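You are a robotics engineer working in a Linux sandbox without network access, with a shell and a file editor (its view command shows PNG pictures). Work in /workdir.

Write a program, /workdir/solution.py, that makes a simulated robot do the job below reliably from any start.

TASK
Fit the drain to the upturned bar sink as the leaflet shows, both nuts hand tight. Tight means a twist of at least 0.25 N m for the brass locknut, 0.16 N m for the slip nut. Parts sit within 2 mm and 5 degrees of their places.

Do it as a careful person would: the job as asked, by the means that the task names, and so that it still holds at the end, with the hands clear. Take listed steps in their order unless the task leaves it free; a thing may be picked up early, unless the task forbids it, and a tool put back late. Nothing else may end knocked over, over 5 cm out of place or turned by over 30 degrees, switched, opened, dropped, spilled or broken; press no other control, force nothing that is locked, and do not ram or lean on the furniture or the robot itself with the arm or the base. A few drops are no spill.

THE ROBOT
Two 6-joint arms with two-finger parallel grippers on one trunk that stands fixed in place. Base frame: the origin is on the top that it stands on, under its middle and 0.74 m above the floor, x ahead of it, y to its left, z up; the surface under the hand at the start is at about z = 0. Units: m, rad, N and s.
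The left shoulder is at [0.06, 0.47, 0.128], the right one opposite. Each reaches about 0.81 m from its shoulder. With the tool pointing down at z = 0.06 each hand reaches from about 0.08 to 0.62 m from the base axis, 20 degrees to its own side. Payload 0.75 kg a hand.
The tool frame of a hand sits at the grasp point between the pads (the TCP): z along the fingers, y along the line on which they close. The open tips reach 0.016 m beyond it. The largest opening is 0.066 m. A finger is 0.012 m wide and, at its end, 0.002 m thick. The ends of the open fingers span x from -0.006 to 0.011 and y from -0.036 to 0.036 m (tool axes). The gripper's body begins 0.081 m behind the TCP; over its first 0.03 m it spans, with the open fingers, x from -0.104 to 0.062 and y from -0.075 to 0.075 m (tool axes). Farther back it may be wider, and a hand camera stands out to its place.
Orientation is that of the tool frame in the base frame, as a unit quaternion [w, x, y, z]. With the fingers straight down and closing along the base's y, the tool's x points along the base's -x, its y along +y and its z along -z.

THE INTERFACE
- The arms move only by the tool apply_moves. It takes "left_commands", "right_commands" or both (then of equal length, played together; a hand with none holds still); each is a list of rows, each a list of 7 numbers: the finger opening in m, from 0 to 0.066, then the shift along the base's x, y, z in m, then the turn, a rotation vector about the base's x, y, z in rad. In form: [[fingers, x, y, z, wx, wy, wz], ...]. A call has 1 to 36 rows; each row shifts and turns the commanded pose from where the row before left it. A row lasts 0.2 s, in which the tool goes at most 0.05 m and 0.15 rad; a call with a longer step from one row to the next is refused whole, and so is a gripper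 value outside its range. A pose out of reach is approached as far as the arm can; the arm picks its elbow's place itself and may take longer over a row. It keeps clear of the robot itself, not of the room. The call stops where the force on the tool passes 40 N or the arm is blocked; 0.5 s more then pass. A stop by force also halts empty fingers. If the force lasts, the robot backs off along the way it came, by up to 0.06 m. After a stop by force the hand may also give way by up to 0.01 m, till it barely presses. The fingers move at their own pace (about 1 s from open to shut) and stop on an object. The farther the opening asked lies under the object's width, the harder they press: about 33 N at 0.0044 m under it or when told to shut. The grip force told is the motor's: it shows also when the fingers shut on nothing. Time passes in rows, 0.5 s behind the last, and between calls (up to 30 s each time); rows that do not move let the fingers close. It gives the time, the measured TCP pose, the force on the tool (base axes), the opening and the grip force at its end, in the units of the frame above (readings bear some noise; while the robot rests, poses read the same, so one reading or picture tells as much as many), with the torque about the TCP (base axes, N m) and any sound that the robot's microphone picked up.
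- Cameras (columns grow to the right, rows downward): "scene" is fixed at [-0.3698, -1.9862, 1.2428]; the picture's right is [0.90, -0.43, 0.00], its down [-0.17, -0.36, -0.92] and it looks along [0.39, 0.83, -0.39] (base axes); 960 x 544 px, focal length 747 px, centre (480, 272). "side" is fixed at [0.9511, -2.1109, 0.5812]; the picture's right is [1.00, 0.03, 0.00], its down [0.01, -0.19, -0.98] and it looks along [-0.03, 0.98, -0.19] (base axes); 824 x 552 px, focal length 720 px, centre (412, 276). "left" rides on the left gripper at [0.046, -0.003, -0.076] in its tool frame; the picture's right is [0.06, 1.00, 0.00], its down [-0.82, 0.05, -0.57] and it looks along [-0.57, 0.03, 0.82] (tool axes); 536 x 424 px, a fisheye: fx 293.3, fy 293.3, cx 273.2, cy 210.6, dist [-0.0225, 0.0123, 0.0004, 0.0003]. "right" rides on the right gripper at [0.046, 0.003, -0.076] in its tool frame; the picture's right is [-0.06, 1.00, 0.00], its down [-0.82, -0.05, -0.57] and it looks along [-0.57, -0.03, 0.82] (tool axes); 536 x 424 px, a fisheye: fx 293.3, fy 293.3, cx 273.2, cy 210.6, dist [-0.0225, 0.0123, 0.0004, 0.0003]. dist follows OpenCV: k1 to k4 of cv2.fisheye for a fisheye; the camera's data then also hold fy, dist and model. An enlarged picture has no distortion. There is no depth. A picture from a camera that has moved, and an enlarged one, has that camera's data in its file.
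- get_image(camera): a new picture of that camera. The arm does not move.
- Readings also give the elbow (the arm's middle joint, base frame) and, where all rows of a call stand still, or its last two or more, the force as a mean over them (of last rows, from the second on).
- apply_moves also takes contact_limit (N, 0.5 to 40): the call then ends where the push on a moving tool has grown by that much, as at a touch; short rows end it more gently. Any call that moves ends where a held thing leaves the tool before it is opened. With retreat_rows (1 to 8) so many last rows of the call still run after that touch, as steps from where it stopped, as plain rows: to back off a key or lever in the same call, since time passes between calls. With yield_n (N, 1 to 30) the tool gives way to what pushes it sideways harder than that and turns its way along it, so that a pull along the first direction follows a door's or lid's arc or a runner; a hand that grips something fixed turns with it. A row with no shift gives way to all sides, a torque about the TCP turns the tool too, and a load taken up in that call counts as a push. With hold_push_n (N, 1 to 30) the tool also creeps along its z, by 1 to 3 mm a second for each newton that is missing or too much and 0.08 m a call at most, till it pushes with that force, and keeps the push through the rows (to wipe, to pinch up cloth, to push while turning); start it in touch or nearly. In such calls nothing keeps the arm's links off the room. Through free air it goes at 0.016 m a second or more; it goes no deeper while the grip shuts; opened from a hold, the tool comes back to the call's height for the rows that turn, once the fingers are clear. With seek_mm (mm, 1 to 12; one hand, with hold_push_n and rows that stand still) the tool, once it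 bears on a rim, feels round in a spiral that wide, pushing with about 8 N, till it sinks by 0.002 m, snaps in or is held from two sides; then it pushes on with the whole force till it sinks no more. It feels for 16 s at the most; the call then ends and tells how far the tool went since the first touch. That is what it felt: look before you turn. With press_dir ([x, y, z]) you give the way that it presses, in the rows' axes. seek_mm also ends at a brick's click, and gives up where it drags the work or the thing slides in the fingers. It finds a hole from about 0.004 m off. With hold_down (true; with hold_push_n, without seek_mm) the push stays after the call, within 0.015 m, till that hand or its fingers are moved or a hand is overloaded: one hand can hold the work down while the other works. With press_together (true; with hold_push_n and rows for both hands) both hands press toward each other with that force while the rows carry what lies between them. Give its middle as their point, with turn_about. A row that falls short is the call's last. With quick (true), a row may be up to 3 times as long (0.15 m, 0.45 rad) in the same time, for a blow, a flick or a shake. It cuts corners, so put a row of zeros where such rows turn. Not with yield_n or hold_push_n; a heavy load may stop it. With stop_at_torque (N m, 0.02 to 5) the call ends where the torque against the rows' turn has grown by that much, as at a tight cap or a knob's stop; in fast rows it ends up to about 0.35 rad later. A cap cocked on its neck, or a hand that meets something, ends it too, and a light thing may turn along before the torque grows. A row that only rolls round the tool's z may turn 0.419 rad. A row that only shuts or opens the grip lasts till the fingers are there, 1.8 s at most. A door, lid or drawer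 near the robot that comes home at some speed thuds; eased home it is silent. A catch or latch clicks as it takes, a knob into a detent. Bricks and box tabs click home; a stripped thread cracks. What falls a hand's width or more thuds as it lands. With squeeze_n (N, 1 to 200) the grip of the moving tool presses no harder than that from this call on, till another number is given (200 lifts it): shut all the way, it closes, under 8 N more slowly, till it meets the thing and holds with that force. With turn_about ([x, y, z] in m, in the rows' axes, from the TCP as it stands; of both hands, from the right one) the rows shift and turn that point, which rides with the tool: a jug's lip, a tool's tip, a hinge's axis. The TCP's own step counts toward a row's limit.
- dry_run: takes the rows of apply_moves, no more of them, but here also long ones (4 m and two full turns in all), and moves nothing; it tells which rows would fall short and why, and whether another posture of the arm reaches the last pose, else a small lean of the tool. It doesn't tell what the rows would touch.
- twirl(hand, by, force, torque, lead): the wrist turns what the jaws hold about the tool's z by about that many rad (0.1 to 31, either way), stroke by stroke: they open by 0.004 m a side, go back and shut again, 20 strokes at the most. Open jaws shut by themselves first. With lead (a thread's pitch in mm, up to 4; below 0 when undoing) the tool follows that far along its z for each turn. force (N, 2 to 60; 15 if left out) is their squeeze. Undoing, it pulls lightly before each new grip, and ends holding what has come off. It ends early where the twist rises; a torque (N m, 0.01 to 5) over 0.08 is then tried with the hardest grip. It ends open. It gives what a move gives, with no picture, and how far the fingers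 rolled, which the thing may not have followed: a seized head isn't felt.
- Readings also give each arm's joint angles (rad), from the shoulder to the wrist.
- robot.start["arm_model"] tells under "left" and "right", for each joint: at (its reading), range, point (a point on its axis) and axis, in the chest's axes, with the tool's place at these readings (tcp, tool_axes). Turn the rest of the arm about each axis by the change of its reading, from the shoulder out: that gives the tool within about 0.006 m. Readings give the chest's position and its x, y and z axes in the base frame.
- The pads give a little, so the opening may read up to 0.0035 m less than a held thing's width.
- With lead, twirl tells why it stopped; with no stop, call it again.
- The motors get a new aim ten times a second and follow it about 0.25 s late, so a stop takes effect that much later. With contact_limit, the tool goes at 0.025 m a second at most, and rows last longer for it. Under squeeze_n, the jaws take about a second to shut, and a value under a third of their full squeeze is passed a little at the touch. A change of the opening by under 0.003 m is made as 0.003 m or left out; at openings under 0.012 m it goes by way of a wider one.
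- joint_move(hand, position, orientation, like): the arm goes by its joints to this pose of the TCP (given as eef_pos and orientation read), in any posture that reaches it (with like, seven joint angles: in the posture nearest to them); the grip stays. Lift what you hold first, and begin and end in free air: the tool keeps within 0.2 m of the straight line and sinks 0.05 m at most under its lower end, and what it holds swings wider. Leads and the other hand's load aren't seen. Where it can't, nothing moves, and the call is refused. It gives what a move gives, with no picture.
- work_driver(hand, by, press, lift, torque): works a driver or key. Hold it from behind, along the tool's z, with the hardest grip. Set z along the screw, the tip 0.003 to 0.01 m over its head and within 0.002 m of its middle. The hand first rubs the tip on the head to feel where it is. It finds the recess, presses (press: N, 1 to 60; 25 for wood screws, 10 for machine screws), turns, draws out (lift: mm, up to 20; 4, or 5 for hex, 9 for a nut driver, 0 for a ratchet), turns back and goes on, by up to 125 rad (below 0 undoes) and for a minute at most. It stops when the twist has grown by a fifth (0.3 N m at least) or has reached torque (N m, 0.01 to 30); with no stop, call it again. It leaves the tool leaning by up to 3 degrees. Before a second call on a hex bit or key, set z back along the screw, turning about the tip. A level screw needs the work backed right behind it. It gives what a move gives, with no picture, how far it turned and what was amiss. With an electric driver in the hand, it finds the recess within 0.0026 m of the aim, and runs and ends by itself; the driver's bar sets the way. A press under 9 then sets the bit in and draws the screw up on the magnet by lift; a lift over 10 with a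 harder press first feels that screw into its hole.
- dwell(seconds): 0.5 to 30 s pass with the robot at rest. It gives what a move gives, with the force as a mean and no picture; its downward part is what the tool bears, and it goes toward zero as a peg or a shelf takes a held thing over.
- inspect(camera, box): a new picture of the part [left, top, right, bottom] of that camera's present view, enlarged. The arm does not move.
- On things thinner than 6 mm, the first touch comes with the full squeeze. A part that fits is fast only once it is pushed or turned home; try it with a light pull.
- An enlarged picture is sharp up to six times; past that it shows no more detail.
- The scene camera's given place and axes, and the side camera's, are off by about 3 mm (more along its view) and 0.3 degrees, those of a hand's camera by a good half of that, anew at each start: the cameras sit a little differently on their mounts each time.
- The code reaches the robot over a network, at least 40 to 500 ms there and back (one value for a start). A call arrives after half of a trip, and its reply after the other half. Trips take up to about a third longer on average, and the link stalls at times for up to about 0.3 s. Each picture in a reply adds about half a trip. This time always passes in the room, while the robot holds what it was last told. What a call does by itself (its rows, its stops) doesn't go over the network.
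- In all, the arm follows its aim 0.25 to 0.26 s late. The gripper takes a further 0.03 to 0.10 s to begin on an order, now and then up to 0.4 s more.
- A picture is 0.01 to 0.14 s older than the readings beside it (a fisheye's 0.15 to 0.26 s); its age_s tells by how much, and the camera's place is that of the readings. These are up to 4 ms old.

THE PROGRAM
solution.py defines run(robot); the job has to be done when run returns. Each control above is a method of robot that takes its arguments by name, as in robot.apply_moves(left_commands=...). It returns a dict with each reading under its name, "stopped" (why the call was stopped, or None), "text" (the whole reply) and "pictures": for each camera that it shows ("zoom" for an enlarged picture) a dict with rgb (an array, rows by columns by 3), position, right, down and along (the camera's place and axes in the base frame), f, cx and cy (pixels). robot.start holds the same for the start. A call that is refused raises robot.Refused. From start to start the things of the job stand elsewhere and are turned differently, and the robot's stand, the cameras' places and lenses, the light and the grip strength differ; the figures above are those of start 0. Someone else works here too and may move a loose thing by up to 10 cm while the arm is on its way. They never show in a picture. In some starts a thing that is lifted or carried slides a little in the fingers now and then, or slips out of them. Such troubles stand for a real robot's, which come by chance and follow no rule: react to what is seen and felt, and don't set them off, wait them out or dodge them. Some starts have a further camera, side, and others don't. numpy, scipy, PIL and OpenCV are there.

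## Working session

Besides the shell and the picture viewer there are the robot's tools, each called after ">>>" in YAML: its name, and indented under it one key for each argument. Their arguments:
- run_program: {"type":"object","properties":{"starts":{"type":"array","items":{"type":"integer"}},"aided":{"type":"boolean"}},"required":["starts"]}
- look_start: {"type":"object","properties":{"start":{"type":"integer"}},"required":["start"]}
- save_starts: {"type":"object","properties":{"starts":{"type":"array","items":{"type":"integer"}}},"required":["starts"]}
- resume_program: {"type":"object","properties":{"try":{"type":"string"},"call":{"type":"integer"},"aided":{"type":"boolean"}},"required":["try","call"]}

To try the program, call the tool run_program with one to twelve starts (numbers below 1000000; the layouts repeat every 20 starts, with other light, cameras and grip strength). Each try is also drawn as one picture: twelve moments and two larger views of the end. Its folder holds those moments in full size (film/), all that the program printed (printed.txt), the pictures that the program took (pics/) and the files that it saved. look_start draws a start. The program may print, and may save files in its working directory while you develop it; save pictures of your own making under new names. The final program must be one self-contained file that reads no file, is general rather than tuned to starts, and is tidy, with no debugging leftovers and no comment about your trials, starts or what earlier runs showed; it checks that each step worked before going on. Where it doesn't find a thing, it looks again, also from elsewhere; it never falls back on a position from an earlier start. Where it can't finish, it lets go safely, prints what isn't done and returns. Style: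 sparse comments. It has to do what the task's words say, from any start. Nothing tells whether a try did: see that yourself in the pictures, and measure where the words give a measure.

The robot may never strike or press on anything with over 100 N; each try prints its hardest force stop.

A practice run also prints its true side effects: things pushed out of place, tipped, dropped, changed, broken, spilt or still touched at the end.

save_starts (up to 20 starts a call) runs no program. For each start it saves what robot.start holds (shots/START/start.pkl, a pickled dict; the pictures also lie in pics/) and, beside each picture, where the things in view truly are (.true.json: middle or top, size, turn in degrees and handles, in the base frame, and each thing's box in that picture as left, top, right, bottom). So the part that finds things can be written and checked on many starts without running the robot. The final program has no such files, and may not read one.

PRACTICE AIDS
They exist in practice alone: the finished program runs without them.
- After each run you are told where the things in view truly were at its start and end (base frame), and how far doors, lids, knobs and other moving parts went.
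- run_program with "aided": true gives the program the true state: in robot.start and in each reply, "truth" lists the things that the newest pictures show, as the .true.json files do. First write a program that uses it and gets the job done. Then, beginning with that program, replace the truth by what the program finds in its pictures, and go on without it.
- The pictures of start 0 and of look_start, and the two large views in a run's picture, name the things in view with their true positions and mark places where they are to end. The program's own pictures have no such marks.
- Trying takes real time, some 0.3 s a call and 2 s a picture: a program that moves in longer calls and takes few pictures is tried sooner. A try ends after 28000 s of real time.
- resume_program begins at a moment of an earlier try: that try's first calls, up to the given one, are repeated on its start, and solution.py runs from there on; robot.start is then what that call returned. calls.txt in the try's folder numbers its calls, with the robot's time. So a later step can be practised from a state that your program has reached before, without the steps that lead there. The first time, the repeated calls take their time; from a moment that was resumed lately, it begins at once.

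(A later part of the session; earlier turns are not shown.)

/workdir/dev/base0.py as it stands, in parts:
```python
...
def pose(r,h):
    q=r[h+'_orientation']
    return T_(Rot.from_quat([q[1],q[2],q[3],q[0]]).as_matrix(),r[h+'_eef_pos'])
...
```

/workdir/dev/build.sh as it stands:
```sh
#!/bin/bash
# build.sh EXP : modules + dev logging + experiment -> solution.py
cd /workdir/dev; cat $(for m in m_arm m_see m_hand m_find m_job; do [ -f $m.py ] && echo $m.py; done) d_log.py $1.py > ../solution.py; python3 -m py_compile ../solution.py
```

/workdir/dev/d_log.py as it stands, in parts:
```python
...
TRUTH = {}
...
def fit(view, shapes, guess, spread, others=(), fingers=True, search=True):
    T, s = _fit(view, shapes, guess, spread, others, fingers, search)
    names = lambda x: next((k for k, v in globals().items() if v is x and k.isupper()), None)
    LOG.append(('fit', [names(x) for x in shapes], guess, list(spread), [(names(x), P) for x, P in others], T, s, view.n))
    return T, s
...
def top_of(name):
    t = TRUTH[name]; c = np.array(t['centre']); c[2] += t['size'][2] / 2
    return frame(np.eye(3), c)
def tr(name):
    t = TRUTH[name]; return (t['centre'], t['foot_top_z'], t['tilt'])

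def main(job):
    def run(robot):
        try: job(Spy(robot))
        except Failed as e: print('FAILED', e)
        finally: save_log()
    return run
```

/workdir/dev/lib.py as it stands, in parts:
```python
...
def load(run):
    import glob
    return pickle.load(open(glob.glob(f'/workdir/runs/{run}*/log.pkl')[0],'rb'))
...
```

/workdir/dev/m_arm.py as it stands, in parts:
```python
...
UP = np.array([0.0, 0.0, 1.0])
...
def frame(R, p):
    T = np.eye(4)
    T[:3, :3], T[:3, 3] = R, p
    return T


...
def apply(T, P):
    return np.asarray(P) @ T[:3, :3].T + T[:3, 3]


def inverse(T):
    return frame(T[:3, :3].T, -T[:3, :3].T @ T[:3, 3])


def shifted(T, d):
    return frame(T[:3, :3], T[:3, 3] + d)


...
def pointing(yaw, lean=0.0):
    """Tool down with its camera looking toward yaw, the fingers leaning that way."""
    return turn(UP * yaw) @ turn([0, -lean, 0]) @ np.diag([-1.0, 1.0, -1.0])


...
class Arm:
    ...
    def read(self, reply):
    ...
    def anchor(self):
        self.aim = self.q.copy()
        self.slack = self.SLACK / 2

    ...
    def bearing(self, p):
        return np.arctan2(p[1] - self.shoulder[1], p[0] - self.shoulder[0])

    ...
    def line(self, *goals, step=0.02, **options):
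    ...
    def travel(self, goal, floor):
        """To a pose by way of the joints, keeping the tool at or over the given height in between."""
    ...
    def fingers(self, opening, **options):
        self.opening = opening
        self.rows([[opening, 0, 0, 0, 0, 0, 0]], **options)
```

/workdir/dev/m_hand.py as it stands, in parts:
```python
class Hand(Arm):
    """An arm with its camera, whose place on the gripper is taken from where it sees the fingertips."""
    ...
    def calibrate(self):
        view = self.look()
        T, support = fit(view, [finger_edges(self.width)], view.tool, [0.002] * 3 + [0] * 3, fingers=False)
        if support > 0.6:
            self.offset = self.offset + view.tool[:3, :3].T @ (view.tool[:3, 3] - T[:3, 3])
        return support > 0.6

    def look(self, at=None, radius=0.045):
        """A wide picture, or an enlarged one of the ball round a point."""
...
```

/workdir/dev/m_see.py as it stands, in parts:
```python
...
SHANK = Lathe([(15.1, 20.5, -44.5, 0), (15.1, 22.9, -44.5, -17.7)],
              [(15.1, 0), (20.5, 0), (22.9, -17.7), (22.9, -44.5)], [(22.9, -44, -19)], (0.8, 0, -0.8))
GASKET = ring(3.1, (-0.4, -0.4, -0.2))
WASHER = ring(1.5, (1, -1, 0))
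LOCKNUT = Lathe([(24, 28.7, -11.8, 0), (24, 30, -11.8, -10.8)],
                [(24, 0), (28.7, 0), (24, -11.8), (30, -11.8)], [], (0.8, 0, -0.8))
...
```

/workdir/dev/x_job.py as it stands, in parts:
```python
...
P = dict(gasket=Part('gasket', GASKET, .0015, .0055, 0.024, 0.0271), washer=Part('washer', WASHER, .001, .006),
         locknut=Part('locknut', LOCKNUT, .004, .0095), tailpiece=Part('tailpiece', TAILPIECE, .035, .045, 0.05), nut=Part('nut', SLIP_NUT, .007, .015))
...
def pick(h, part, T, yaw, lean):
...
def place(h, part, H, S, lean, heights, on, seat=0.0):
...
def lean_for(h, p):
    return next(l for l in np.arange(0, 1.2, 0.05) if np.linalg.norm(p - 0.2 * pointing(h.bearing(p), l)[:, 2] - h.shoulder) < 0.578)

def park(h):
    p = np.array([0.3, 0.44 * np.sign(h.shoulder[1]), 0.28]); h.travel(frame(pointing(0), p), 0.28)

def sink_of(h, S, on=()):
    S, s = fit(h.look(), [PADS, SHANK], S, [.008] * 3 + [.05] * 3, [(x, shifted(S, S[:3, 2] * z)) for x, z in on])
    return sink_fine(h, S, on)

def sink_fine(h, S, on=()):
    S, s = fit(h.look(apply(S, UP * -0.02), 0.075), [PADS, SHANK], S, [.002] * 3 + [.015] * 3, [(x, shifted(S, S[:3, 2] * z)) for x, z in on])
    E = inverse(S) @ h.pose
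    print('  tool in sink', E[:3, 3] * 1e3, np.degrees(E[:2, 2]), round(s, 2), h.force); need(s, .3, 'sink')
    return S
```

```bash
cd /workdir/dev; cat x_job.py e7.py e8.py; cat lib.py sf.py sc.py data.py
```

```text
class Part:
    def __init__(self, name, shape, inset, dip, opening=OPEN, wall=0.0, squeeze=12):
        self.name, self.shape, self.inset, self.dip, self.opening, self.wall, self.squeeze = name, shape, inset, dip, opening, wall, squeeze

    def grip(self, T, yaw, lean):
        R = swing(UP, T[:3, 2]) @ pointing(yaw, lean)
        x = 0.003 + 0.002 * lean
        z = 0.016 - (self.dip - self.inset - (0.0083 - x) * np.sin(lean)) / np.cos(lean)
        return frame(R, T[:3, 3] - T[:3, 2] * self.inset - R @ [x, self.wall, z])

P = dict(gasket=Part('gasket', GASKET, .0015, .0055, 0.024, 0.0271), washer=Part('washer', WASHER, .001, .006),
         locknut=Part('locknut', LOCKNUT, .004, .0095), tailpiece=Part('tailpiece', TAILPIECE, .035, .045, 0.05), nut=Part('nut', SLIP_NUT, .007, .015))

def need(s, least, what):
    if s < least: raise Failed(f'{what} {s:.2f}')

def pick(h, part, T, yaw, lean):
    shape = part.shape
    h.fingers(part.opening, squeeze_n=200)
    for k, gap in enumerate((0.04, 0.018, 0.006)):
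        G = shifted(part.grip(T, yaw, lean), T[:3, 2] * (gap + part.dip))
        h.travel(G, 0.2) if k == 0 else h.line(G)
        if k == 0:
            T, s = fit(h.look(), [shape], T, [.008] * 2 + [.004, .05, .05, 0])
        T, s = fit(h.look(apply(T, UP * shape.foot / 2), max(0.045, -0.65 * shape.foot)), [shape], T, [.003] * 3 + [.04, .04, 0])
        G = part.grip(T, yaw, lean); E = G[:3, 3] - h.pose[:3, 3]
        print('  aim', E * 1e3, deg(G[:3, :3] @ h.pose[:3, :3].T), round(s, 2))
        if s < 0.4:
            h.line(shifted(h.pose, UP * 0.04)); h.look(); part.tries = getattr(part, 'tries', 0) + 1; need(2, part.tries, 'aim')
            return pick(h, part, top_of(part.name), yaw, lean)
    if part.dip > 0.02: h.line(shifted(G, T[:3, 2] * 0.008), step=0.008)
    for k in range(8):
        h.line(shifted(G, T[:3, 2] * max(0, (h.pose[:3, 3] - G[:3, 3]) @ T[:3, 2] - 0.004)), step=0.003)
        if (h.pose[:3, 3] - G[:3, 3]) @ T[:3, 2] < 0.001: break
    print('  down', k, (G[:3, 3] - h.pose[:3, 3]) * 1e3, h.force)
    T, s = fit(h.look(apply(T, UP * shape.foot / 2), max(0.045, -0.65 * shape.foot)), [shape], T, [.002] * 3 + [.04, .04, 0])
    if s < 0.35:
        print('  moved', s); h.line(shifted(h.pose, UP * 0.06)); h.look()
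        return pick(h, part, top_of(part.name), yaw, lean)
    H = inverse(h.pose) @ T
    h.fingers(0.0, squeeze_n=part.squeeze)
    h.line(shifted(h.pose, T[:3, 2] * 0.04), step=0.01)
    return held(h, shape, H)

def held(h, shape, H):
    T, s = fit(h.look(apply(h.pose @ H, UP * shape.foot / 2), max(0.045, -0.65 * shape.foot)), [shape], h.pose @ H, [.002] * 3 + [.05, .05, 0])
    H = inverse(h.pose) @ T
    print('  held', H[:3, 3] * 1e3, np.degrees(np.arcsin(H[:2, 2])), round(s, 2), 'w', h.width, 'f', h.grip); need(s, 0.35, 'held')
    return H

def over(h, S, H, height):
    T = h.pose @ H
    R = swing(T[:3, 2], S[:3, 2]) @ h.pose[:3, :3]
    return frame(R, apply(S, UP * height) - R @ H[:3, 3])

def both(h, shape, S, H, on=()):
    v = h.look(apply(S, [0, 0, -0.01]), 0.06)
    T, s = fit(v, [shape], h.pose @ H, [.001] * 3 + [.02, .02, 0], [(SHANK, S)])
    S, s2 = fit(v, [PADS, SHANK], S, [.002] * 3 + [.015] * 3, [(shape, T)] + [(x, shifted(S, S[:3, 2] * z)) for x, z in on])
    H = inverse(h.pose) @ T; E = inverse(S) @ T
    print('  rel', E[:3, 3] * 1e3, np.degrees(E[:2, 2]), round(s, 2), round(s2, 2), 'H', H[:3, 3] * 1e3, 'S', S[:3, 3] * 1e3, h.force)
    need(s, 0.3, 'part'); need(s2, 0.3, 'sink')
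    return S, H, E


def place(h, part, H, S, lean, heights, on, seat=0.0):
    shape = part.shape
    G = frame(pointing(h.bearing(S[:3, 3]), lean), [0, 0, 0]); G[:3, 3] = S[:3, 3] + UP * (heights[0] + 0.012 - shape.foot) - G[:3, :3] @ H[:3, 3]
    h.travel(G, G[2, 3]); H = held(h, shape, H)
    S, s = fit(h.look(), [PADS, SHANK], S, [.008] * 3 + [.05] * 3, [(shape, h.pose @ H)]); print('  sink', S[:3, 3] * 1e3, deg(S[:3, :3]), round(s, 2))
    for z in heights:
        h.line(over(h, S, H, z - shape.foot), step=0.003)
        S, H, E = both(h, shape, S, H, on)
        for _ in range(3):
            if z > 0.007 or np.hypot(*E[:2, 3]) < (0.0007 if z == heights[-1] else 0.0015): break
            need(0.005, np.hypot(*E[:2, 3]), 'far')
            h.nudge(-S[:3, :2] @ E[:2, 3], H[:3, 3]); print('   nudge', end='')
            S, H, E = both(h, shape, S, H, on)
    return S

def lean_for(h, p):
    return next(l for l in np.arange(0, 1.2, 0.05) if np.linalg.norm(p - 0.2 * pointing(h.bearing(p), l)[:, 2] - h.shoulder) < 0.578)

def park(h):
    p = np.array([0.3, 0.44 * np.sign(h.shoulder[1]), 0.28]); h.travel(frame(pointing(0), p), 0.28)

def sink_of(h, S, on=()):
    S, s = fit(h.look(), [PADS, SHANK], S, [.008] * 3 + [.05] * 3, [(x, shifted(S, S[:3, 2] * z)) for x, z in on])
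    return sink_fine(h, S, on)

def sink_fine(h, S, on=()):
    S, s = fit(h.look(apply(S, UP * -0.02), 0.075), [PADS, SHANK], S, [.002] * 3 + [.015] * 3, [(x, shifted(S, S[:3, 2] * z)) for x, z in on])
    E = inverse(S) @ h.pose
    print('  tool in sink', E[:3, 3] * 1e3, np.degrees(E[:2, 2]), round(s, 2), h.force); need(s, .3, 'sink')
    return S


class Part:
    def __init__(self, name, shape, inset, dip, opening=OPEN, wall=0.0, squeeze=12):
        self.name, self.shape, self.inset, self.dip, self.opening, self.wall, self.squeeze = name, shape, inset, dip, opening, wall, squeeze

    def grip(self, T, yaw, lean):
        R = swing(UP, T[:3, 2]) @ pointing(yaw, lean)
        x = 0.003 + 0.002 * lean
        z = 0.016 - (self.dip - self.inset - (0.0083 - x) * np.sin(lean)) / np.cos(lean)
        return frame(R, T[:3, 3] - T[:3, 2] * self.inset - R @ [x, self.wall, z])

P = dict(gasket=Part('gasket', GASKET, .0015, .0055, 0.024, 0.0271), washer=Part('washer', WASHER, .001, .006),
         locknut=Part('locknut', LOCKNUT, .004, .0095), tailpiece=Part('tailpiece', TAILPIECE, .035, .045, 0.05), nut=Part('nut', SLIP_NUT, .007, .015))

def need(s, least, what):
    if s < least: raise Failed(f'{what} {s:.2f}')

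def pick(h, part, T, yaw, lean):
    shape = part.shape
    h.fingers(part.opening, squeeze_n=200)
    for k, gap in enumerate((0.04, 0.018, 0.006)):
        G = shifted(part.grip(T, yaw, lean), T[:3, 2] * (gap + part.dip))
        h.travel(G, 0.2) if k == 0 else h.line(G)
        if k == 0:
            T, s = fit(h.look(), [shape], T, [.008] * 2 + [.004, .05, .05, 0])
        T, s = fit(h.look(apply(T, UP * shape.foot / 2), max(0.045, -0.65 * shape.foot)), [shape], T, [.003] * 3 + [.04, .04, 0])
        G = part.grip(T, yaw, lean); E = G[:3, 3] - h.pose[:3, 3]
        print('  aim', E * 1e3, deg(G[:3, :3] @ h.pose[:3, :3].T), round(s, 2))
        if s < 0.4:
            h.line(shifted(h.pose, UP * 0.04)); h.look(); part.tries = getattr(part, 'tries', 0) + 1; need(2, part.tries, 'aim')
            return pick(h, part, top_of(part.name), yaw, lean)
    if part.dip > 0.02: h.line(shifted(G, T[:3, 2] * 0.008), step=0.008)
    for k in range(8):
        h.line(shifted(G, T[:3, 2] * max(0, (h.pose[:3, 3] - G[:3, 3]) @ T[:3, 2] - 0.004)), step=0.003)
        if (h.pose[:3, 3] - G[:3, 3]) @ T[:3, 2] < 0.001: break
    print('  down', k, (G[:3, 3] - h.pose[:3, 3]) * 1e3, h.force)
    T, s = fit(h.look(apply(T, UP * shape.foot / 2), max(0.045, -0.65 * shape.foot)), [shape], T, [.002] * 3 + [.04, .04, 0])
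    if s < 0.35:
        print('  moved', s); h.line(shifted(h.pose, UP * 0.06)); h.look()
        return pick(h, part, top_of(part.name), yaw, lean)
    H = inverse(h.pose) @ T
    h.fingers(0.0, squeeze_n=part.squeeze)
    h.line(shifted(h.pose, T[:3, 2] * 0.04), step=0.01)
    return held(h, shape, H)

def held(h, shape, H):
    T, s = fit(h.look(apply(h.pose @ H, UP * shape.foot / 2), max(0.045, -0.65 * shape.foot)), [shape], h.pose @ H, [.002] * 3 + [.05, .05, 0])
    H = inverse(h.pose) @ T
    print('  held', H[:3, 3] * 1e3, np.degrees(np.arcsin(H[:2, 2])), round(s, 2), 'w', h.width, 'f', h.grip); need(s, 0.35, 'held')
    return H

def over(h, S, H, height):
    T = h.pose @ H
    R = swing(T[:3, 2], S[:3, 2]) @ h.pose[:3, :3]
    return frame(R, apply(S, UP * height) - R @ H[:3, 3])

def both(h, shape, S, H, on=()):
    v = h.look(apply(S, [0, 0, -0.01]), 0.06)
    T, s = fit(v, [shape], h.pose @ H, [.001] * 3 + [.02, .02, 0], [(SHANK, S)])
    S, s2 = fit(v, [PADS, SHANK], S, [.002] * 3 + [.015] * 3, [(shape, T)] + [(x, shifted(S, S[:3, 2] * z)) for x, z in on])
    H = inverse(h.pose) @ T; E = inverse(S) @ T
    print('  rel', E[:3, 3] * 1e3, np.degrees(E[:2, 2]), round(s, 2), round(s2, 2), 'H', H[:3, 3] * 1e3, 'S', S[:3, 3] * 1e3, h.force)
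    need(s, 0.3, 'part'); need(s2, 0.3, 'sink')
    return S, H, E


def place(h, part, H, S, lean, heights, on, seat=0.0):
    shape = part.shape
    G = frame(pointing(h.bearing(S[:3, 3]), lean), [0, 0, 0]); G[:3, 3] = S[:3, 3] + UP * (heights[0] + 0.012 - shape.foot) - G[:3, :3] @ H[:3, 3]
    h.travel(G, G[2, 3]); H = held(h, shape, H)
    S, s = fit(h.look(), [PADS, SHANK], S, [.008] * 3 + [.05] * 3, [(shape, h.pose @ H)]); print('  sink', S[:3, 3] * 1e3, deg(S[:3, :3]), round(s, 2))
    for z in heights:
        h.line(over(h, S, H, z - shape.foot), step=0.003)
        S, H, E = both(h, shape, S, H, on)
        for _ in range(3):
            if z > 0.007 or np.hypot(*E[:2, 3]) < (0.0007 if z == heights[-1] else 0.0015): break
            need(0.005, np.hypot(*E[:2, 3]), 'far')
            h.nudge(-S[:3, :2] @ E[:2, 3], H[:3, 3]); print('   nudge', end='')
            S, H, E = both(h, shape, S, H, on)
    return S

def lean_for(h, p):
    return next(l for l in np.arange(0, 1.2, 0.05) if np.linalg.norm(p - 0.2 * pointing(h.bearing(p), l)[:, 2] - h.shoulder) < 0.578)

def park(h):
    p = np.array([0.3, 0.44 * np.sign(h.shoulder[1]), 0.28]); h.travel(frame(pointing(0), p), 0.28)

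def sink_of(h, S, on=()):
    S, s = fit(h.look(), [PADS, SHANK], S, [.008] * 3 + [.05] * 3, [(x, shifted(S, S[:3, 2] * z)) for x, z in on])
    return sink_fine(h, S, on)

def sink_fine(h, S, on=()):
    S, s = fit(h.look(apply(S, UP * -0.02), 0.075), [PADS, SHANK], S, [.002] * 3 + [.015] * 3, [(x, shifted(S, S[:3, 2] * z)) for x, z in on])
    E = inverse(S) @ h.pose
    print('  tool in sink', E[:3, 3] * 1e3, np.degrees(E[:2, 2]), round(s, 2), h.force); need(s, .3, 'sink')
    return S

def job(robot):
    R = Hand(robot, 'right'); L = Hand(robot, 'left')
    R.calibrate(); L.calibrate()
    p = np.array([0.25, 0.17, 0.29]); L.travel(frame(pointing(L.bearing(p)), p), 0.29); L.look(); park(L)
    S = top_of('sink'); lean = lean_for(R, S[:3, 3] + UP * 0.04)
    print('lean', np.degrees(lean)); on = []
    for name, heights in (('gasket', (0.02, 0.012, 0.005)), ('washer', (0.02, 0.012, 0.006, 0, -0.006, -0.012)), ('locknut', (0.02, 0.012, 0.006, 0, -0.006, -0.012, -0.016))):
        part = P[name]
        T = top_of(name); yaw = np.radians(TRUTH['board']['yaw'] + 90) + {'gasket': 1.57, 'washer': 0, 'locknut': 0.3}[name]
        print(name)
        H = pick(R, part, T, yaw, lean)
        S = place(R, part, H, S, lean, heights, on)
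        R.fingers(part.opening if name != 'gasket' else 0.016)
        R.line(shifted(R.pose, UP * (0.19 - R.pose[2, 3]))); R.look(S[:3, 3], 0.06); print(tr(name), tr('sink'))
        on = [(GASKET, -0.041), (WASHER, -0.039)]
    park(R)
run = main(job)


class Part:
    def __init__(self, name, shape, inset, dip, opening=OPEN, wall=0.0, squeeze=12):
        self.name, self.shape, self.inset, self.dip, self.opening, self.wall, self.squeeze = name, shape, inset, dip, opening, wall, squeeze

    def grip(self, T, yaw, lean):
        R = swing(UP, T[:3, 2]) @ pointing(yaw, lean)
        x = 0.003 + 0.002 * lean
        z = 0.016 - (self.dip - self.inset - (0.0083 - x) * np.sin(lean)) / np.cos(lean)
        return frame(R, T[:3, 3] - T[:3, 2] * self.inset - R @ [x, self.wall, z])

P = dict(gasket=Part('gasket', GASKET, .0015, .0055, 0.024, 0.0271), washer=Part('washer', WASHER, .001, .006),
         locknut=Part('locknut', LOCKNUT, .004, .0095), tailpiece=Part('tailpiece', TAILPIECE, .035, .045, 0.05), nut=Part('nut', SLIP_NUT, .007, .015))

def need(s, least, what):
    if s < least: raise Failed(f'{what} {s:.2f}')

def pick(h, part, T, yaw, lean):
    shape = part.shape
    h.fingers(part.opening, squeeze_n=200)
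    for k, gap in enumerate((0.04, 0.018, 0.006)):
        G = shifted(part.grip(T, yaw, lean), T[:3, 2] * (gap + part.dip))
        h.travel(G, 0.2) if k == 0 else h.line(G)
        if k == 0:
            T, s = fit(h.look(), [shape], T, [.008] * 2 + [.004, .05, .05, 0])
        T, s = fit(h.look(apply(T, UP * shape.foot / 2), max(0.045, -0.65 * shape.foot)), [shape], T, [.003] * 3 + [.04, .04, 0])
        G = part.grip(T, yaw, lean); E = G[:3, 3] - h.pose[:3, 3]
        print('  aim', E * 1e3, deg(G[:3, :3] @ h.pose[:3, :3].T), round(s, 2))
        if s < 0.4:
            h.line(shifted(h.pose, UP * 0.04)); h.look(); part.tries = getattr(part, 'tries', 0) + 1; need(2, part.tries, 'aim')
            return pick(h, part, top_of(part.name), yaw, lean)
    if part.dip > 0.02: h.line(shifted(G, T[:3, 2] * 0.008), step=0.008)
    for k in range(8):
        h.line(shifted(G, T[:3, 2] * max(0, (h.pose[:3, 3] - G[:3, 3]) @ T[:3, 2] - 0.004)), step=0.003)
        if (h.pose[:3, 3] - G[:3, 3]) @ T[:3, 2] < 0.001: break
    print('  down', k, (G[:3, 3] - h.pose[:3, 3]) * 1e3, h.force)
    T, s = fit(h.look(apply(T, UP * shape.foot / 2), max(0.045, -0.65 * shape.foot)), [shape], T, [.002] * 3 + [.04, .04, 0])
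    if s < 0.35:
        print('  moved', s); h.line(shifted(h.pose, UP * 0.06)); h.look()
        return pick(h, part, top_of(part.name), yaw, lean)
    H = inverse(h.pose) @ T
    h.fingers(0.0, squeeze_n=part.squeeze)
    h.line(shifted(h.pose, T[:3, 2] * 0.04), step=0.01)
    return held(h, shape, H)

def held(h, shape, H):
    T, s = fit(h.look(apply(h.pose @ H, UP * shape.foot / 2), max(0.045, -0.65 * shape.foot)), [shape], h.pose @ H, [.002] * 3 + [.05, .05, 0])
    H = inverse(h.pose) @ T
    print('  held', H[:3, 3] * 1e3, np.degrees(np.arcsin(H[:2, 2])), round(s, 2), 'w', h.width, 'f', h.grip); need(s, 0.35, 'held')
    return H

def over(h, S, H, height):
    T = h.pose @ H
    R = swing(T[:3, 2], S[:3, 2]) @ h.pose[:3, :3]
    return frame(R, apply(S, UP * height) - R @ H[:3, 3])

def both(h, shape, S, H, on=()):
    v = h.look(apply(S, [0, 0, -0.01]), 0.06)
    T, s = fit(v, [shape], h.pose @ H, [.001] * 3 + [.02, .02, 0], [(SHANK, S)])
    S, s2 = fit(v, [PADS, SHANK], S, [.002] * 3 + [.015] * 3, [(shape, T)] + [(x, shifted(S, S[:3, 2] * z)) for x, z in on])
    H = inverse(h.pose) @ T; E = inverse(S) @ T
    print('  rel', E[:3, 3] * 1e3, np.degrees(E[:2, 2]), round(s, 2), round(s2, 2), 'H', H[:3, 3] * 1e3, 'S', S[:3, 3] * 1e3, h.force)
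    need(s, 0.3, 'part'); need(s2, 0.3, 'sink')
    return S, H, E


def place(h, part, H, S, lean, heights, on, seat=0.0):
    shape = part.shape
    G = frame(pointing(h.bearing(S[:3, 3]), lean), [0, 0, 0]); G[:3, 3] = S[:3, 3] + UP * (heights[0] + 0.012 - shape.foot) - G[:3, :3] @ H[:3, 3]
    h.travel(G, G[2, 3]); H = held(h, shape, H)
    S, s = fit(h.look(), [PADS, SHANK], S, [.008] * 3 + [.05] * 3, [(shape, h.pose @ H)]); print('  sink', S[:3, 3] * 1e3, deg(S[:3, :3]), round(s, 2))
    for z in heights:
        h.line(over(h, S, H, z - shape.foot), step=0.003)
        S, H, E = both(h, shape, S, H, on)
        for _ in range(3):
            if z > 0.007 or np.hypot(*E[:2, 3]) < (0.0007 if z == heights[-1] else 0.0015): break
            need(0.005, np.hypot(*E[:2, 3]), 'far')
            h.nudge(-S[:3, :2] @ E[:2, 3], H[:3, 3]); print('   nudge', end='')
            S, H, E = both(h, shape, S, H, on)
    return S

def lean_for(h, p):
    return next(l for l in np.arange(0, 1.2, 0.05) if np.linalg.norm(p - 0.2 * pointing(h.bearing(p), l)[:, 2] - h.shoulder) < 0.578)

def park(h):
    p = np.array([0.3, 0.44 * np.sign(h.shoulder[1]), 0.28]); h.travel(frame(pointing(0), p), 0.28)

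def sink_of(h, S, on=()):
    S, s = fit(h.look(), [PADS, SHANK], S, [.008] * 3 + [.05] * 3, [(x, shifted(S, S[:3, 2] * z)) for x, z in on])
    return sink_fine(h, S, on)

def sink_fine(h, S, on=()):
    S, s = fit(h.look(apply(S, UP * -0.02), 0.075), [PADS, SHANK], S, [.002] * 3 + [.015] * 3, [(x, shifted(S, S[:3, 2] * z)) for x, z in on])
    E = inverse(S) @ h.pose
    print('  tool in sink', E[:3, 3] * 1e3, np.degrees(E[:2, 2]), round(s, 2), h.force); need(s, .3, 'sink')
    return S

def job(robot):
    R = Hand(robot, 'right'); L = Hand(robot, 'left'); R.opening = R.width
    L.calibrate(); S = top_of('sink'); park(R)
    c = S[:3, 3]
    L.travel(frame(pointing(L.bearing(c)), c + UP * 0.04), 0.2)
    S = sink_of(L, S)
    T, s = fit(L.look(apply(S, UP * -0.025), 0.05), [GASKET], shifted(S, S[:3, 2] * -0.028), [.001, .001, .005, .25, .25, 0], [(SHANK, S)])
    E = inverse(S) @ T; print('ring', E[:3, 3] * 1e3, np.degrees(E[:2, 2]), s, tr('gasket'))
    high = np.arctan2(-E[1, 2], -E[0, 2]); b = L.bearing(c)
    yaw = b + (high + np.pi / 2 - b + np.pi / 2) % np.pi - np.pi / 2
    print('high', high, 'yaw', yaw)
    L.fingers(0.053)
    def goal(z): return S @ frame(pointing(yaw), [0, 0, z + 0.016])
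    for z in (0.015, 0.0, -0.008):
        L.line(goal(z)); S = sink_fine(L, S)
    for z in np.arange(-0.011, -0.04, -0.003):
        L.line(goal(z), step=0.002); S = sink_fine(L, S); print('     ', tr('gasket'))
        if L.force[2] > 12: break
    L.line(goal(0.02)); L.look(c, 0.06); print(tr('gasket'))
run = main(job)
import os,sys,time
for _m in ('m_arm','m_see','m_hand','m_find','m_job'):
    _f=f'/workdir/dev/{_m}.py'
    if os.path.exists(_f): exec(compile(open(_f).read(),_f,'exec'))
from data import *
np.set_printoptions(precision=2,suppress=True,linewidth=200)
def mount_of(S,h):
    w,x,y,z=S[h+'_orientation'];p=S['pictures'][h]
    return inverse(frame(Rotation.from_quat([x,y,z,w]).as_matrix(),S[h+'_eef_pos']))@frame(turn(turn_of(np.array([p['right'],p['down'],p['along']]).T)),p['position'])
def draw(view,items,scale=1,fingers=True):
    im=cv2.resize(view.rgb,None,fx=scale,fy=scale,interpolation=cv2.INTER_CUBIC)
    for shapes,T in items:
        r=edge_profiles(view,shapes,T,(),3,fingers)
        if r is None: continue
        for u in r[2][1]: cv2.circle(im,(int((u[0]*scale-.5)*16),int((u[1]*scale-.5)*16)),14,(0,255,255),-1,cv2.LINE_AA,4)
    return im
_off={}
def views(tag,arm=None):
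    for name,S,e in pics(tag,arm):
        _,h,_,full,zoom,pose,width,truth=e
        M=mount_of(S,h)
        v=View(full,M,np.zeros(3),width)
        T,s=fit(v,[finger_edges(width)],v.tool,[.002]*3+[0]*3,fingers=False)
        off=v.tool[:3,:3].T@(v.tool[:3,3]-T[:3,3])
        yield name,View(full,M,off,width),(View(zoom,M,off,width) if zoom else None),truth
def rv(T): return np.degrees(turn_of(T[:3,:3]))
import pickle
def load(run):
    import glob
    return pickle.load(open(glob.glob(f'/workdir/runs/{run}*/log.pkl')[0],'rb'))
def view_of(L,n):
    e=L[n];return View(e[1],e[2],e[3],e[4])
def fits(L):
    return [(i,e) for i,e in enumerate(L) if e[0]=='fit']
def label(im,t):
    im=np.ascontiguousarray(im);cv2.putText(im,t,(5,28),0,.9,(0,0,0),4);cv2.putText(im,t,(5,28),0,.9,(255,0,255),2);return im
def show_fit(L,i,scale=1):
    e=L[i];v=view_of(L,e[7])
    return label(draw(v,[([globals()[n] for n in e[1] if n],e[5])] if e[1][0] else [],scale),f'{i} {e[1][0]} {e[6]:.2f}')
from lib import *
# sf.py RUN [list|i j k|a:b]
L=load(sys.argv[1]);F=fits(L)
if len(sys.argv)<3:
    print([(i,e[1][0],round(e[6],2)) for i,e in F]);sys.exit()
idx=[]
for a in sys.argv[2:]:
    if ':' in a: lo,hi=map(int,a.split(':'));idx+=[i for i,e in F if lo<=i<=hi]
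    else: idx.append(int(a))
c=min(len(idx),4 if len(idx)<=12 else 5)
sheet([show_fit(L,i) if L[i][0]=='fit' else label(view_of(L,i).rgb.copy(),str(i)) for i in idx],c,min(536,1700//c))
from lib import *
L=load(sys.argv[1]);lo,hi=int(sys.argv[2]),int(sys.argv[3]);n=0
for i,e in enumerate(L):
    if e[0]=='call': n+=1
    if lo<=i<=hi and e[0]=='call' and 'time_s' in e[3] and e[1] not in('inspect','get_image'):
        k,r=e[2],e[3];h='left' if 'left_commands' in k or k.get('hand')=='left' else 'right'
        rows=np.array(k.get(h+'_commands',[[0]*7]))
        print(i,n,e[1][:5],h[0],len(rows),rows[-1,0],rows[:,1:4].sum(0)*1e3,np.degrees(rows[:,4:].sum(0)),'->',np.array(r[h+'_eef_pos'])*1e3,r[h+'_force'],r[h+'_wrist_torque'],r[h+'_gripper_width'],r[h+'_finger_force'],r['stopped'] or '',{a:b for a,b in k.items() if 'commands' not in a} or '')
import pickle,glob,numpy as np
from PIL import Image
def pics(tag,arm=None,pat='/workdir/runs/00[67]_*/log.pkl'):
    for f in sorted(glob.glob(pat)):
        L=pickle.load(open(f,'rb'))
        for e in L:
            if e[0]=='pic' and e[2]==tag and arm in(None,e[1]): yield f.split('/')[-2],L[0][1],e
def sheet(ims,cols,w,out='/workdir/pics/m.png'):
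    ims=[Image.fromarray(np.ascontiguousarray(i)).convert('RGB') for i in ims]
    ims=[i.resize((w,round(i.height*w/i.width)),Image.LANCZOS) for i in ims];h=max(i.height for i in ims)
    M=Image.new('RGB',(cols*w,-(-len(ims)//cols)*h))
    for k,i in enumerate(ims):M.paste(i,(k%cols*w,k//cols*h))
    M.save(out)
```

View /workdir/start0/pics/000_scene.png

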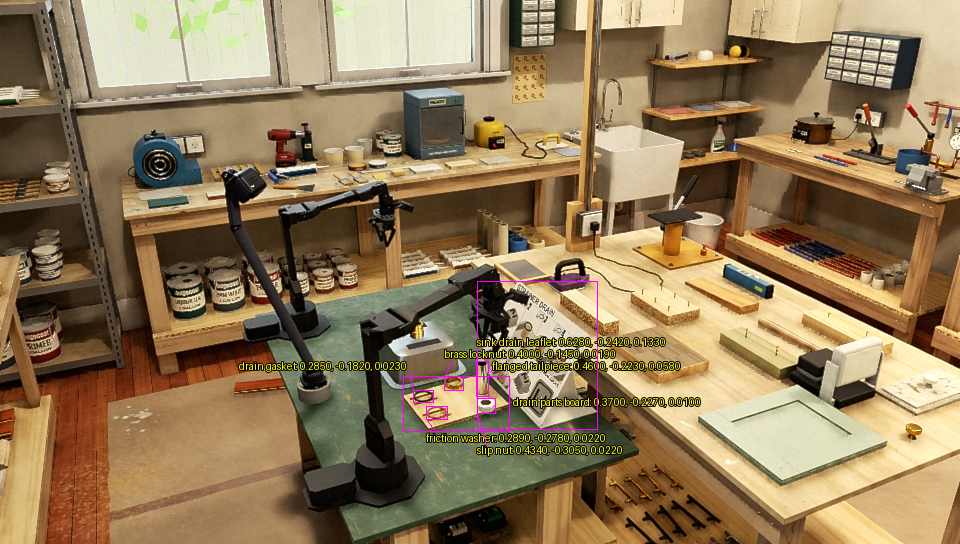

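```bash
cd /workdir; ls runs; ls runs/019*; cat shots/4/pics/000_scene.true.json | head -c 2500; ls pics
```

```text
002_start9
003_start9
004_start9
005_start13
005_start9
006_start0
006_start5
007_start1
007_start12
007_start14
007_start17
007_start19
007_start23
007_start7
007_start8
008_start7
008_start8
009_start7
010_start7
010_start8
011_start0
012_start0
012_start13
013_start0
013_start13
014_start13
015_start13
016_start0
016_start4
017_start4
018_start1
019_start2
calls.txt
film
film.png
log.pkl
pics
printed.txt
solution.py
{"time_s": 0.0, "things": [{"name": "drain gasket", "centre": [0.172, -0.156, 0.023], "size": [0.06, 0.06, 0.005], "yaw": -92.0, "tilt": 0, "foot_top_z": [0.02, 0.025], "box": [259, 313, 274, 322]}, {"name": "friction washer", "centre": [0.169, -0.252, 0.022], "size": [0.06, 0.06, 0.003], "yaw": -92.0, "tilt": 0, "foot_top_z": [0.02, 0.023], "box": [239, 326, 255, 336]}, {"name": "flanged tailpiece", "centre": [0.344, -0.21, 0.058], "size": [0.038, 0.038, 0.108], "yaw": -92.0, "tilt": 0, "foot_top_z": [0.004, 0.112], "box": [277, 317, 287, 333]}, {"name": "brass locknut", "centre": [0.25, -0.193, 0.019], "size": [0.06, 0.06, 0.013], "yaw": -102.0, "tilt": 0, "foot_top_z": [0.012, 0.025], "box": [266, 323, 281, 334]}, {"name": "slip nut", "centre": [0.325, -0.282, 0.022], "size": [0.051, 0.051, 0.019], "yaw": -61.0, "tilt": 0, "foot_top_z": [0.012, 0.031], "box": [262, 341, 278, 353]}, {"name": "drain parts board", "centre": [0.254, -0.207, 0.01], "size": [0.19, 0.26, 0.02], "yaw": -92.0, "tilt": 0, "foot_top_z": [0.0, 0.02], "box": [230, 310, 292, 358]}, {"name": "sink drain leaflet", "centre": [0.505, -0.14, 0.133], "size": [0.42, 0.193, 0.265], "yaw": -91.0, "tilt": 0, "foot_top_z": [0.0, 0.265], "box": [273, 263, 367, 378]}]}all_scene.png
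c_gasket.png
c_locknut.png
c_nut.png
c_tailpiece.png
c_washer.png
m.png
m1.png
```

```bash
cd /workdir/dev; cat x_job.py > e10.py; cat >> e10.py <<'EOF'

def tips(h, S):
    return min(apply(inverse(S) @ h.pose, [[x, y * h.width / 2, 0.016] for x in (-0.0022, 0.0083) for y in (1, -1)])[:, 2])

def job(robot):
    R = Hand(robot, 'right'); L = Hand(robot, 'left')
    R.calibrate(); L.calibrate()
    p = np.array([0.25, 0.17, 0.29]); L.travel(frame(pointing(L.bearing(p)), p), 0.29); L.look(); park(L)
    S = top_of('sink'); lean = lean_for(R, S[:3, 3] + UP * 0.04)
    print('lean', np.degrees(lean)); on = []
    for name, heights in (('gasket', (0.02, 0.012, 0.0069)), ('washer', (0.02, 0.012, 0.006, 0, -0.006, -0.012)), ('locknut', (0.02, 0.012, 0.006, 0, -0.006, -0.012, -0.016))):
        part = P[name]
        T = top_of(name); yaw = np.radians(TRUTH['board']['yaw'] + 90) + {'gasket': 1.57, 'washer': 0, 'locknut': 0.3}[name]
        print(name)
        H = pick(R, part, T, yaw, lean)
        S = place(R, part, H, S, lean, heights, on)
        print('tips', tips(R, S))
        R.fingers(part.opening if name != 'gasket' else 0.016)
        R.line(shifted(R.pose, UP * (0.19 - R.pose[2, 3]))); R.look(S[:3, 3], 0.06); print(tr(name), tr('sink'))
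        on = [(GASKET, -0.041), (WASHER, -0.039)]
    park(R)
run = main(job)
EOF
./build.sh e10
```

```text
(no output)
```

>>> run_program:
  starts: [4]
  aided: true

```text
start 4: the program ran to its end; ended at 103 s after 102 calls; force stops 0; side effects: none; picture: runs/020_start4/film.png
truly, at the start (base frame, m): drain gasket middle [0.172, -0.156, 0.023], turned -92.0 degrees; friction washer middle [0.169, -0.252, 0.022], turned -92.0 degrees; flanged tailpiece middle [0.344, -0.21, 0.058], turned -92.0 degrees; brass locknut middle [0.25, -0.193, 0.019], turned -102.0 degrees; slip nut middle [0.325, -0.282, 0.022], turned -61.0 degrees; drain parts board middle [0.254, -0.207, 0.01], turned -92.0 degrees; sink drain leaflet middle [0.505, -0.14, 0.133], turned -91.0 degrees
truly, at the end (base frame, m): drain gasket middle [0.251, 0.04, 0.108], turned -108.0 degrees; friction washer middle [0.251, 0.04, 0.112], turned -23.0 degrees; flanged tailpiece middle [0.344, -0.21, 0.058], turned -92.0 degrees; brass locknut middle [0.252, 0.04, 0.127], turned -51.0 degrees; slip nut middle [0.325, -0.282, 0.022], turned -61.0 degrees; drain parts board middle [0.254, -0.207, 0.01], turned -92.0 degrees; sink drain leaflet middle [0.505, -0.14, 0.133], turned -91.0 degrees
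 [253.3  37.7 153. ] [ 5.9 15.3  4.8]
  rel [ 0.3 -0.1  8.4] [0.1 0.7] 0.7 0.88 H [ 2.5 26.2  8.2] S [253.2  38.3 151.7] [ 7.5 17.6  3.9]
tips -0.0003173349060626336
([0.253, 0.04, 0.122], [0.106, 0.137], 20) ([0.252, 0.04, 0.076], [0.0, 0.151], 0)
washer
  aim [ -1.9  -6.4 -55.3] [-0.3  2.2 -0.6] 0.88
  aim [  0.2  -0.6 -26.3] [-0.1  0.6  0. ] 0.92
  aim [ -0.3   1.  -11.7] [-0.2 -0.1  0.1] 0.89
  down 2 [0.3 0.9 0.5] [1.3 0.1 5.7]
  held [ 1.5 -0.1  7.8] [-8.4 -0.4] 0.81 w 0.0595 f 9.6
  held [ 0.9 -0.5  7.9] [-8.2 -0.3] 0.84 w 0.0595 f 9.5
  sink [253.1  38.4 152. ] [-0.4  1.5 -0.1] 0.75
  rel [ 2.6  1.6 16.9] [0.2 0.5] 0.8 0.79 H [ 1.4 -0.4  8. ] S [252.6  37.7 153.6] [-0.9 -2.1 -5.2]
  rel [-0.4 -0.3 13.1] [0.1 0.3] 0.82 0.75 H [ 1.4 -0.4  8.1] S [253.   38.1 153.1] [ 7.2 17.1  4.3]
  rel [-0.5  0.   8.2] [-0.2  0.2] 0.87 0.77 H [ 1.7 -0.3  8.6] S [252.8  37.8 152.7] [ 5.1 12.   2.1]
  rel [-0.6 -0.3  2.6] [ 0.3 -0. ] 0.85 0.78 H [ 1.2 -0.4  7.9] S [253.1  38.2 152.9] [ 3.7 11.7  0.8]
  rel [ 1.2 -0.4 -5.4] [-0.1 -0.7] 0.83 0.81 H [ 1.1 -0.9  8.2] S [253.5  38.  152.9] [ 4.9 12.2  2.4]
  rel [ 0.5 -0.3 -5.3] [-0.1 -0.7] 0.81 0.82 H [ 1.7 -0.4  8.8] S [252.7  38.  151.7] [ -4.7 -12.1  -3.4]
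tips -0.013578407259471209
([0.253, 0.039, 0.126], [0.111, 0.141], 20) ([0.252, 0.04, 0.076], [0.0, 0.151], 0)
locknut
  aim [ -1.1  -5.6 -58.6] [ 0.   2.4 -0.1] 0.76
  aim [ -0.9   1.5 -27.8] [-0.2  0.3  0.2] 0.73
  aim [  0.6   1.7 -14.8] [ 0.2 -0.4  0.1] 0.72
  down 3 [ 0.8  0.2 -0.2] [1.1 1.4 4.1]
  held [ 0.9 -0.3  4.4] [-7.9  0.1] 0.7 w 0.0595 f 9.6
  held [ 0.3 -0.5  4.3] [-7.7 -0.1] 0.79 w 0.0595 f 9.0
  sink [252.9  38.2 152.7] [-0.1  1.4 -0. ] 0.77
  rel [-0.2  0.6 32. ] [0.1 0.1] 0.81 0.82 H [ 0.8 -0.6  4.2] S [252.6  38.1 153.2] [ -4.8 -10.   -4.7]
  rel [-0.1  0.4 20. ] [0.1 0.7] 0.79 0.86 H [ 1.2 -0.4  4.2] S [252.9  38.1 152.9] [ 6.9 18.2  3.7]
  rel [ 0.2  1.  17.4] [-0.1  0.4] 0.77 0.86 H [ 1.5 -0.7  4.2] S [252.9  37.3 152.5] [ 7.2 18.8  4.2]
  rel [ 0.2 -0.5 11.9] [-0.1 -0.1] 0.78 0.86 H [ 1.2 -0.9  4.1] S [253.2  37.7 152.9] [ 6.3 17.5  3.6]
  rel [ 0.3 -0.4  4.5] [ 0.4 -0.2] 0.77 0.83 H [ 1.2 -0.5  4.3] S [252.9  38.1 151.6] [3.5 8.9 3.8]
  rel [ 0.9 -0.7  0.5] [0.5 0.2] 0.77 0.8 H [ 0.9 -0.7  3.9] S [253.1  38.2 153.2] [-0.1 -1.3 -0.5]
  rel [ 0.3  0.6 -2.1] [-0.9  0.1] 0.78 0.81 H [ 0.4 -0.4  4.9] S [252.8  38.  152.9] [ 6.7 16.9  4.6]
tips -0.014341916945100744
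([0.252, 0.04, 0.127], [0.121, 0.134], 0) ([0.252, 0.04, 0.076], [0.0, 0.151], 0)
```

```bash
cd /workdir/dev; cat x_job.py > e11.py; cat >> e11.py <<'EOF'

def job(robot):
    R = Hand(robot, 'right'); L = Hand(robot, 'left')
    L.calibrate()
    p = np.array([0.25, 0.1, 0.25]); L.travel(frame(pointing(L.bearing(p)), p), 0.25); L.look()
    S = top_of('sink'); c = S[:3, 3]; yaw = L.bearing(c)
    on = [(LOCKNUT, -0.017)]
    L.line(frame(pointing(yaw), c + UP * 0.04))
    S = sink_of(L, S, on)
    T, s = fit(L.look(apply(S, UP * -0.025), 0.05), [LOCKNUT], shifted(S, S[:3, 2] * -0.02), [.001, .001, .005, .1, .1, 0], [(SHANK, S)])
    E = inverse(S) @ T; print('nut', E[:3, 3] * 1e3, np.degrees(E[:2, 2]), s, tr('locknut'))
    def goal(z): return S @ frame(pointing(yaw), [0, 0, z + 0.016])
    for z in (0.01, -0.005, -0.012, -0.02, -0.026):
        L.line(goal(z), step=0.003); S = sink_fine(L, S, on)
    for k in range(6):
        r = robot.twirl(hand='left', by=6.3, force=15, torque=0.35, lead=2.0); print(r['text'][:900] if k == 0 else r['text'].split('\n')[0]); L.read(r); L.anchor()
        S = sink_fine(L, S, on); print(tr('locknut'), TRUTH['locknut']['yaw'], TRUTH['sink']['yaw'], tr('sink'), r['left_joint angles'])
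        if r['stopped']: break
    L.line(goal(0.03)); L.look(c, 0.06)
run = main(job)
EOF
./build.sh e11; tail -3 ../runs/020_start4/calls.txt
```

```text
100 97.3 s apply_moves
101 97.5 s inspect
102 102.7 s apply_moves
```

>>> resume_program:
  try: "020_start4"
  call: 102
  aided: true

```text
start 4: the program ran to its end; ended at 243 s after 25 calls; force stops 0; side effects: none; picture: runs/021_start4/film.png
truly, at the start (base frame, m): drain gasket middle [0.172, -0.156, 0.023], turned -92.0 degrees; friction washer middle [0.169, -0.252, 0.022], turned -92.0 degrees; flanged tailpiece middle [0.344, -0.21, 0.058], turned -92.0 degrees; brass locknut middle [0.25, -0.193, 0.019], turned -102.0 degrees; slip nut middle [0.325, -0.282, 0.022], turned -61.0 degrees; drain parts board middle [0.254, -0.207, 0.01], turned -92.0 degrees; sink drain leaflet middle [0.505, -0.14, 0.133], turned -91.0 degrees
truly, at the end (base frame, m): drain gasket middle [0.251, 0.04, 0.108], turned -108.0 degrees; friction washer middle [0.251, 0.04, 0.112], turned -23.0 degrees; flanged tailpiece middle [0.344, -0.21, 0.058], turned -92.0 degrees; brass locknut middle [0.252, 0.04, 0.127], turned 144.0 degrees; slip nut middle [0.325, -0.282, 0.022], turned -61.0 degrees; upturned bar sink middle [0.252, 0.04, 0.076], turned -90.0 degrees; drain parts board middle [0.254, -0.207, 0.01], turned -92.0 degrees; sink drain leaflet middle [0.505, -0.14, 0.133], turned -91.0 degrees
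  tool in sink [ 1.1  4.5 40.8] [-1.3  0.9] 0.8 [-4.4 11.6 -4. ]
nut [  0.2  -0.4 -17.4] [0.5 0.4] 0.8466257452964783 ([0.252, 0.04, 0.127], [0.121, 0.134], 0)
  tool in sink [ 0.9 -0.7 24.2] [-0.3 -0.1] 0.81 [  5.2 -11.4   2.5]
  tool in sink [ 0.2 -0.5 11.4] [-0.   0.1] 0.8 [  4.7 -12.1   3.4]
  tool in sink [-0.3  0.2  2.7] [ 0.2 -0.2] 0.8 [  5.9 -13.5   2.1]
  tool in sink [-0.3 -0.4  0.8] [ 0.3 -0.4] 0.81 [ 0.5 -2.2  4.6]
  tool in sink [ -0.6  -0.3 -11.2] [0.  0.4] 0.83 [ 0.5 -0.1  2.7]
time_s: 187.3
left_eef_pos: [0.2487, 0.0343, 0.1471]
left_orientation: [-0.002, 0.855, -0.518, 0.01]
left_force: [-0.3, -0.7, 0.5]
left_mean force: [0.66, -0.69, 0.34]
left_wrist_torque: [-0.13, -0.04, 0.03]
left_gripper_width: 0.066
left_finger_force: 0.0
left_joint angles: [1.168, 0.408, 0.0, 1.272, -0.014, 1.447, -3.061]
left_elbow: [0.128, 0.31, 0.3801]
right_eef_pos: [0.2978, -0.4418, 0.2941]
right_orientation: [0.018, 0.001, 1.0, 0.002]
right_force: [0.3, 0.1, 0.3]
right_mean force: [0.45, -0.03, 0.23]
right_wrist_torque: [-0.02, -0.03, -0.03]
right_gripper_width: 0.066
right_finger_force: 0.1
right_joint angles: [0.119, -0.396, 0.0, 1.745, 0.0, 1.756, 0.119]
right_elbow: [0.0001, -0.4769, 0.428]
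chest position: [-0.0002, 0.0001, 0.1283]
chest axes: [[1.0, 0.0, 0.0], [0.0, 1.0, 0.0], [0.0, 0.0, 1.0]]
fingers rolled: 3.037
strokes: 5
  tool in sink [-1.5  1.5 -2.7] [0.3 0.5] 0.82 [-0.3 -0.7  0.5]
([0.252, 0.04, 0.127], [0.12, 0.133], 0) 141.0 -90.0 ([0.252, 0.04, 0.076], [0.0, 0.151], 0) [1.168, 0.408, 0.0, 1.272, -0.014, 1.447, -3.061]
time_s: 236.3
  tool in sink [-3.7 -0.8 -1.8] [1.  0.4] 0.83 [-0.3 -0.7  5.9]
([0.252, 0.04, 0.127], [0.12, 0.133], 0) 141.0 -90.0 ([0.252, 0.04, 0.076], [0.0, 0.151], 0) [1.178, 0.408, 0.0, 1.272, -0.026, 1.442, -3.058]
```

```bash
cd /workdir/dev; cat > rt.py <<'EOF'
from lib import *
L=load(sys.argv[1])
for i,e in enumerate(L):
    if e[0]=='call' and e[1]==sys.argv[2]:
        r=e[3]; h=e[2].get('hand','left')
        print(i,e[2],{k:v for k,v in r.items() if not k.startswith(('left','right','chest','truth','text'))}, r[h+'_eef_pos'], r[h+'_joint angles'][-1], r[h+'_force'])
        print('   ',[l for l in r['text'].split('\n') if not l.startswith(('left','right','chest','time'))])
EOF
python3 rt.py 021 twirl; python3 sf.py 021
```

```text
41 {'hand': 'left', 'by': 6.3, 'force': 15, 'torque': 0.35, 'lead': 2.0} {'stopped': None, 'time_s': 187.3, 'fingers rolled': 3.037, 'strokes': 5} [0.2487, 0.0343, 0.1471] -3.061 [-0.3, -0.7, 0.5]
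    ['fingers rolled: 3.037', 'strokes: 5']
45 {'hand': 'left', 'by': 6.3, 'force': 15, 'torque': 0.35, 'lead': 2.0} {'stopped': 'the grip shut on nothing', 'time_s': 236.3, 'fingers rolled': 0.017, 'strokes': 1} [0.2464, 0.0321, 0.1478] -3.058 [-0.3, -0.7, 5.9]
    ['fingers rolled: 0.017', 'strokes: 1', 'stopped: the grip shut on nothing']
[(7, None, 0.99), (14, 'PADS', 0.68), (17, 'PADS', 0.8), (20, 'LOCKNUT', 0.85), (24, 'PADS', 0.81), (28, 'PADS', 0.8), (32, 'PADS', 0.8), (36, 'PADS', 0.81), (40, 'PADS', 0.83), (44, 'PADS', 0.82), (48, 'PADS', 0.83)]
```

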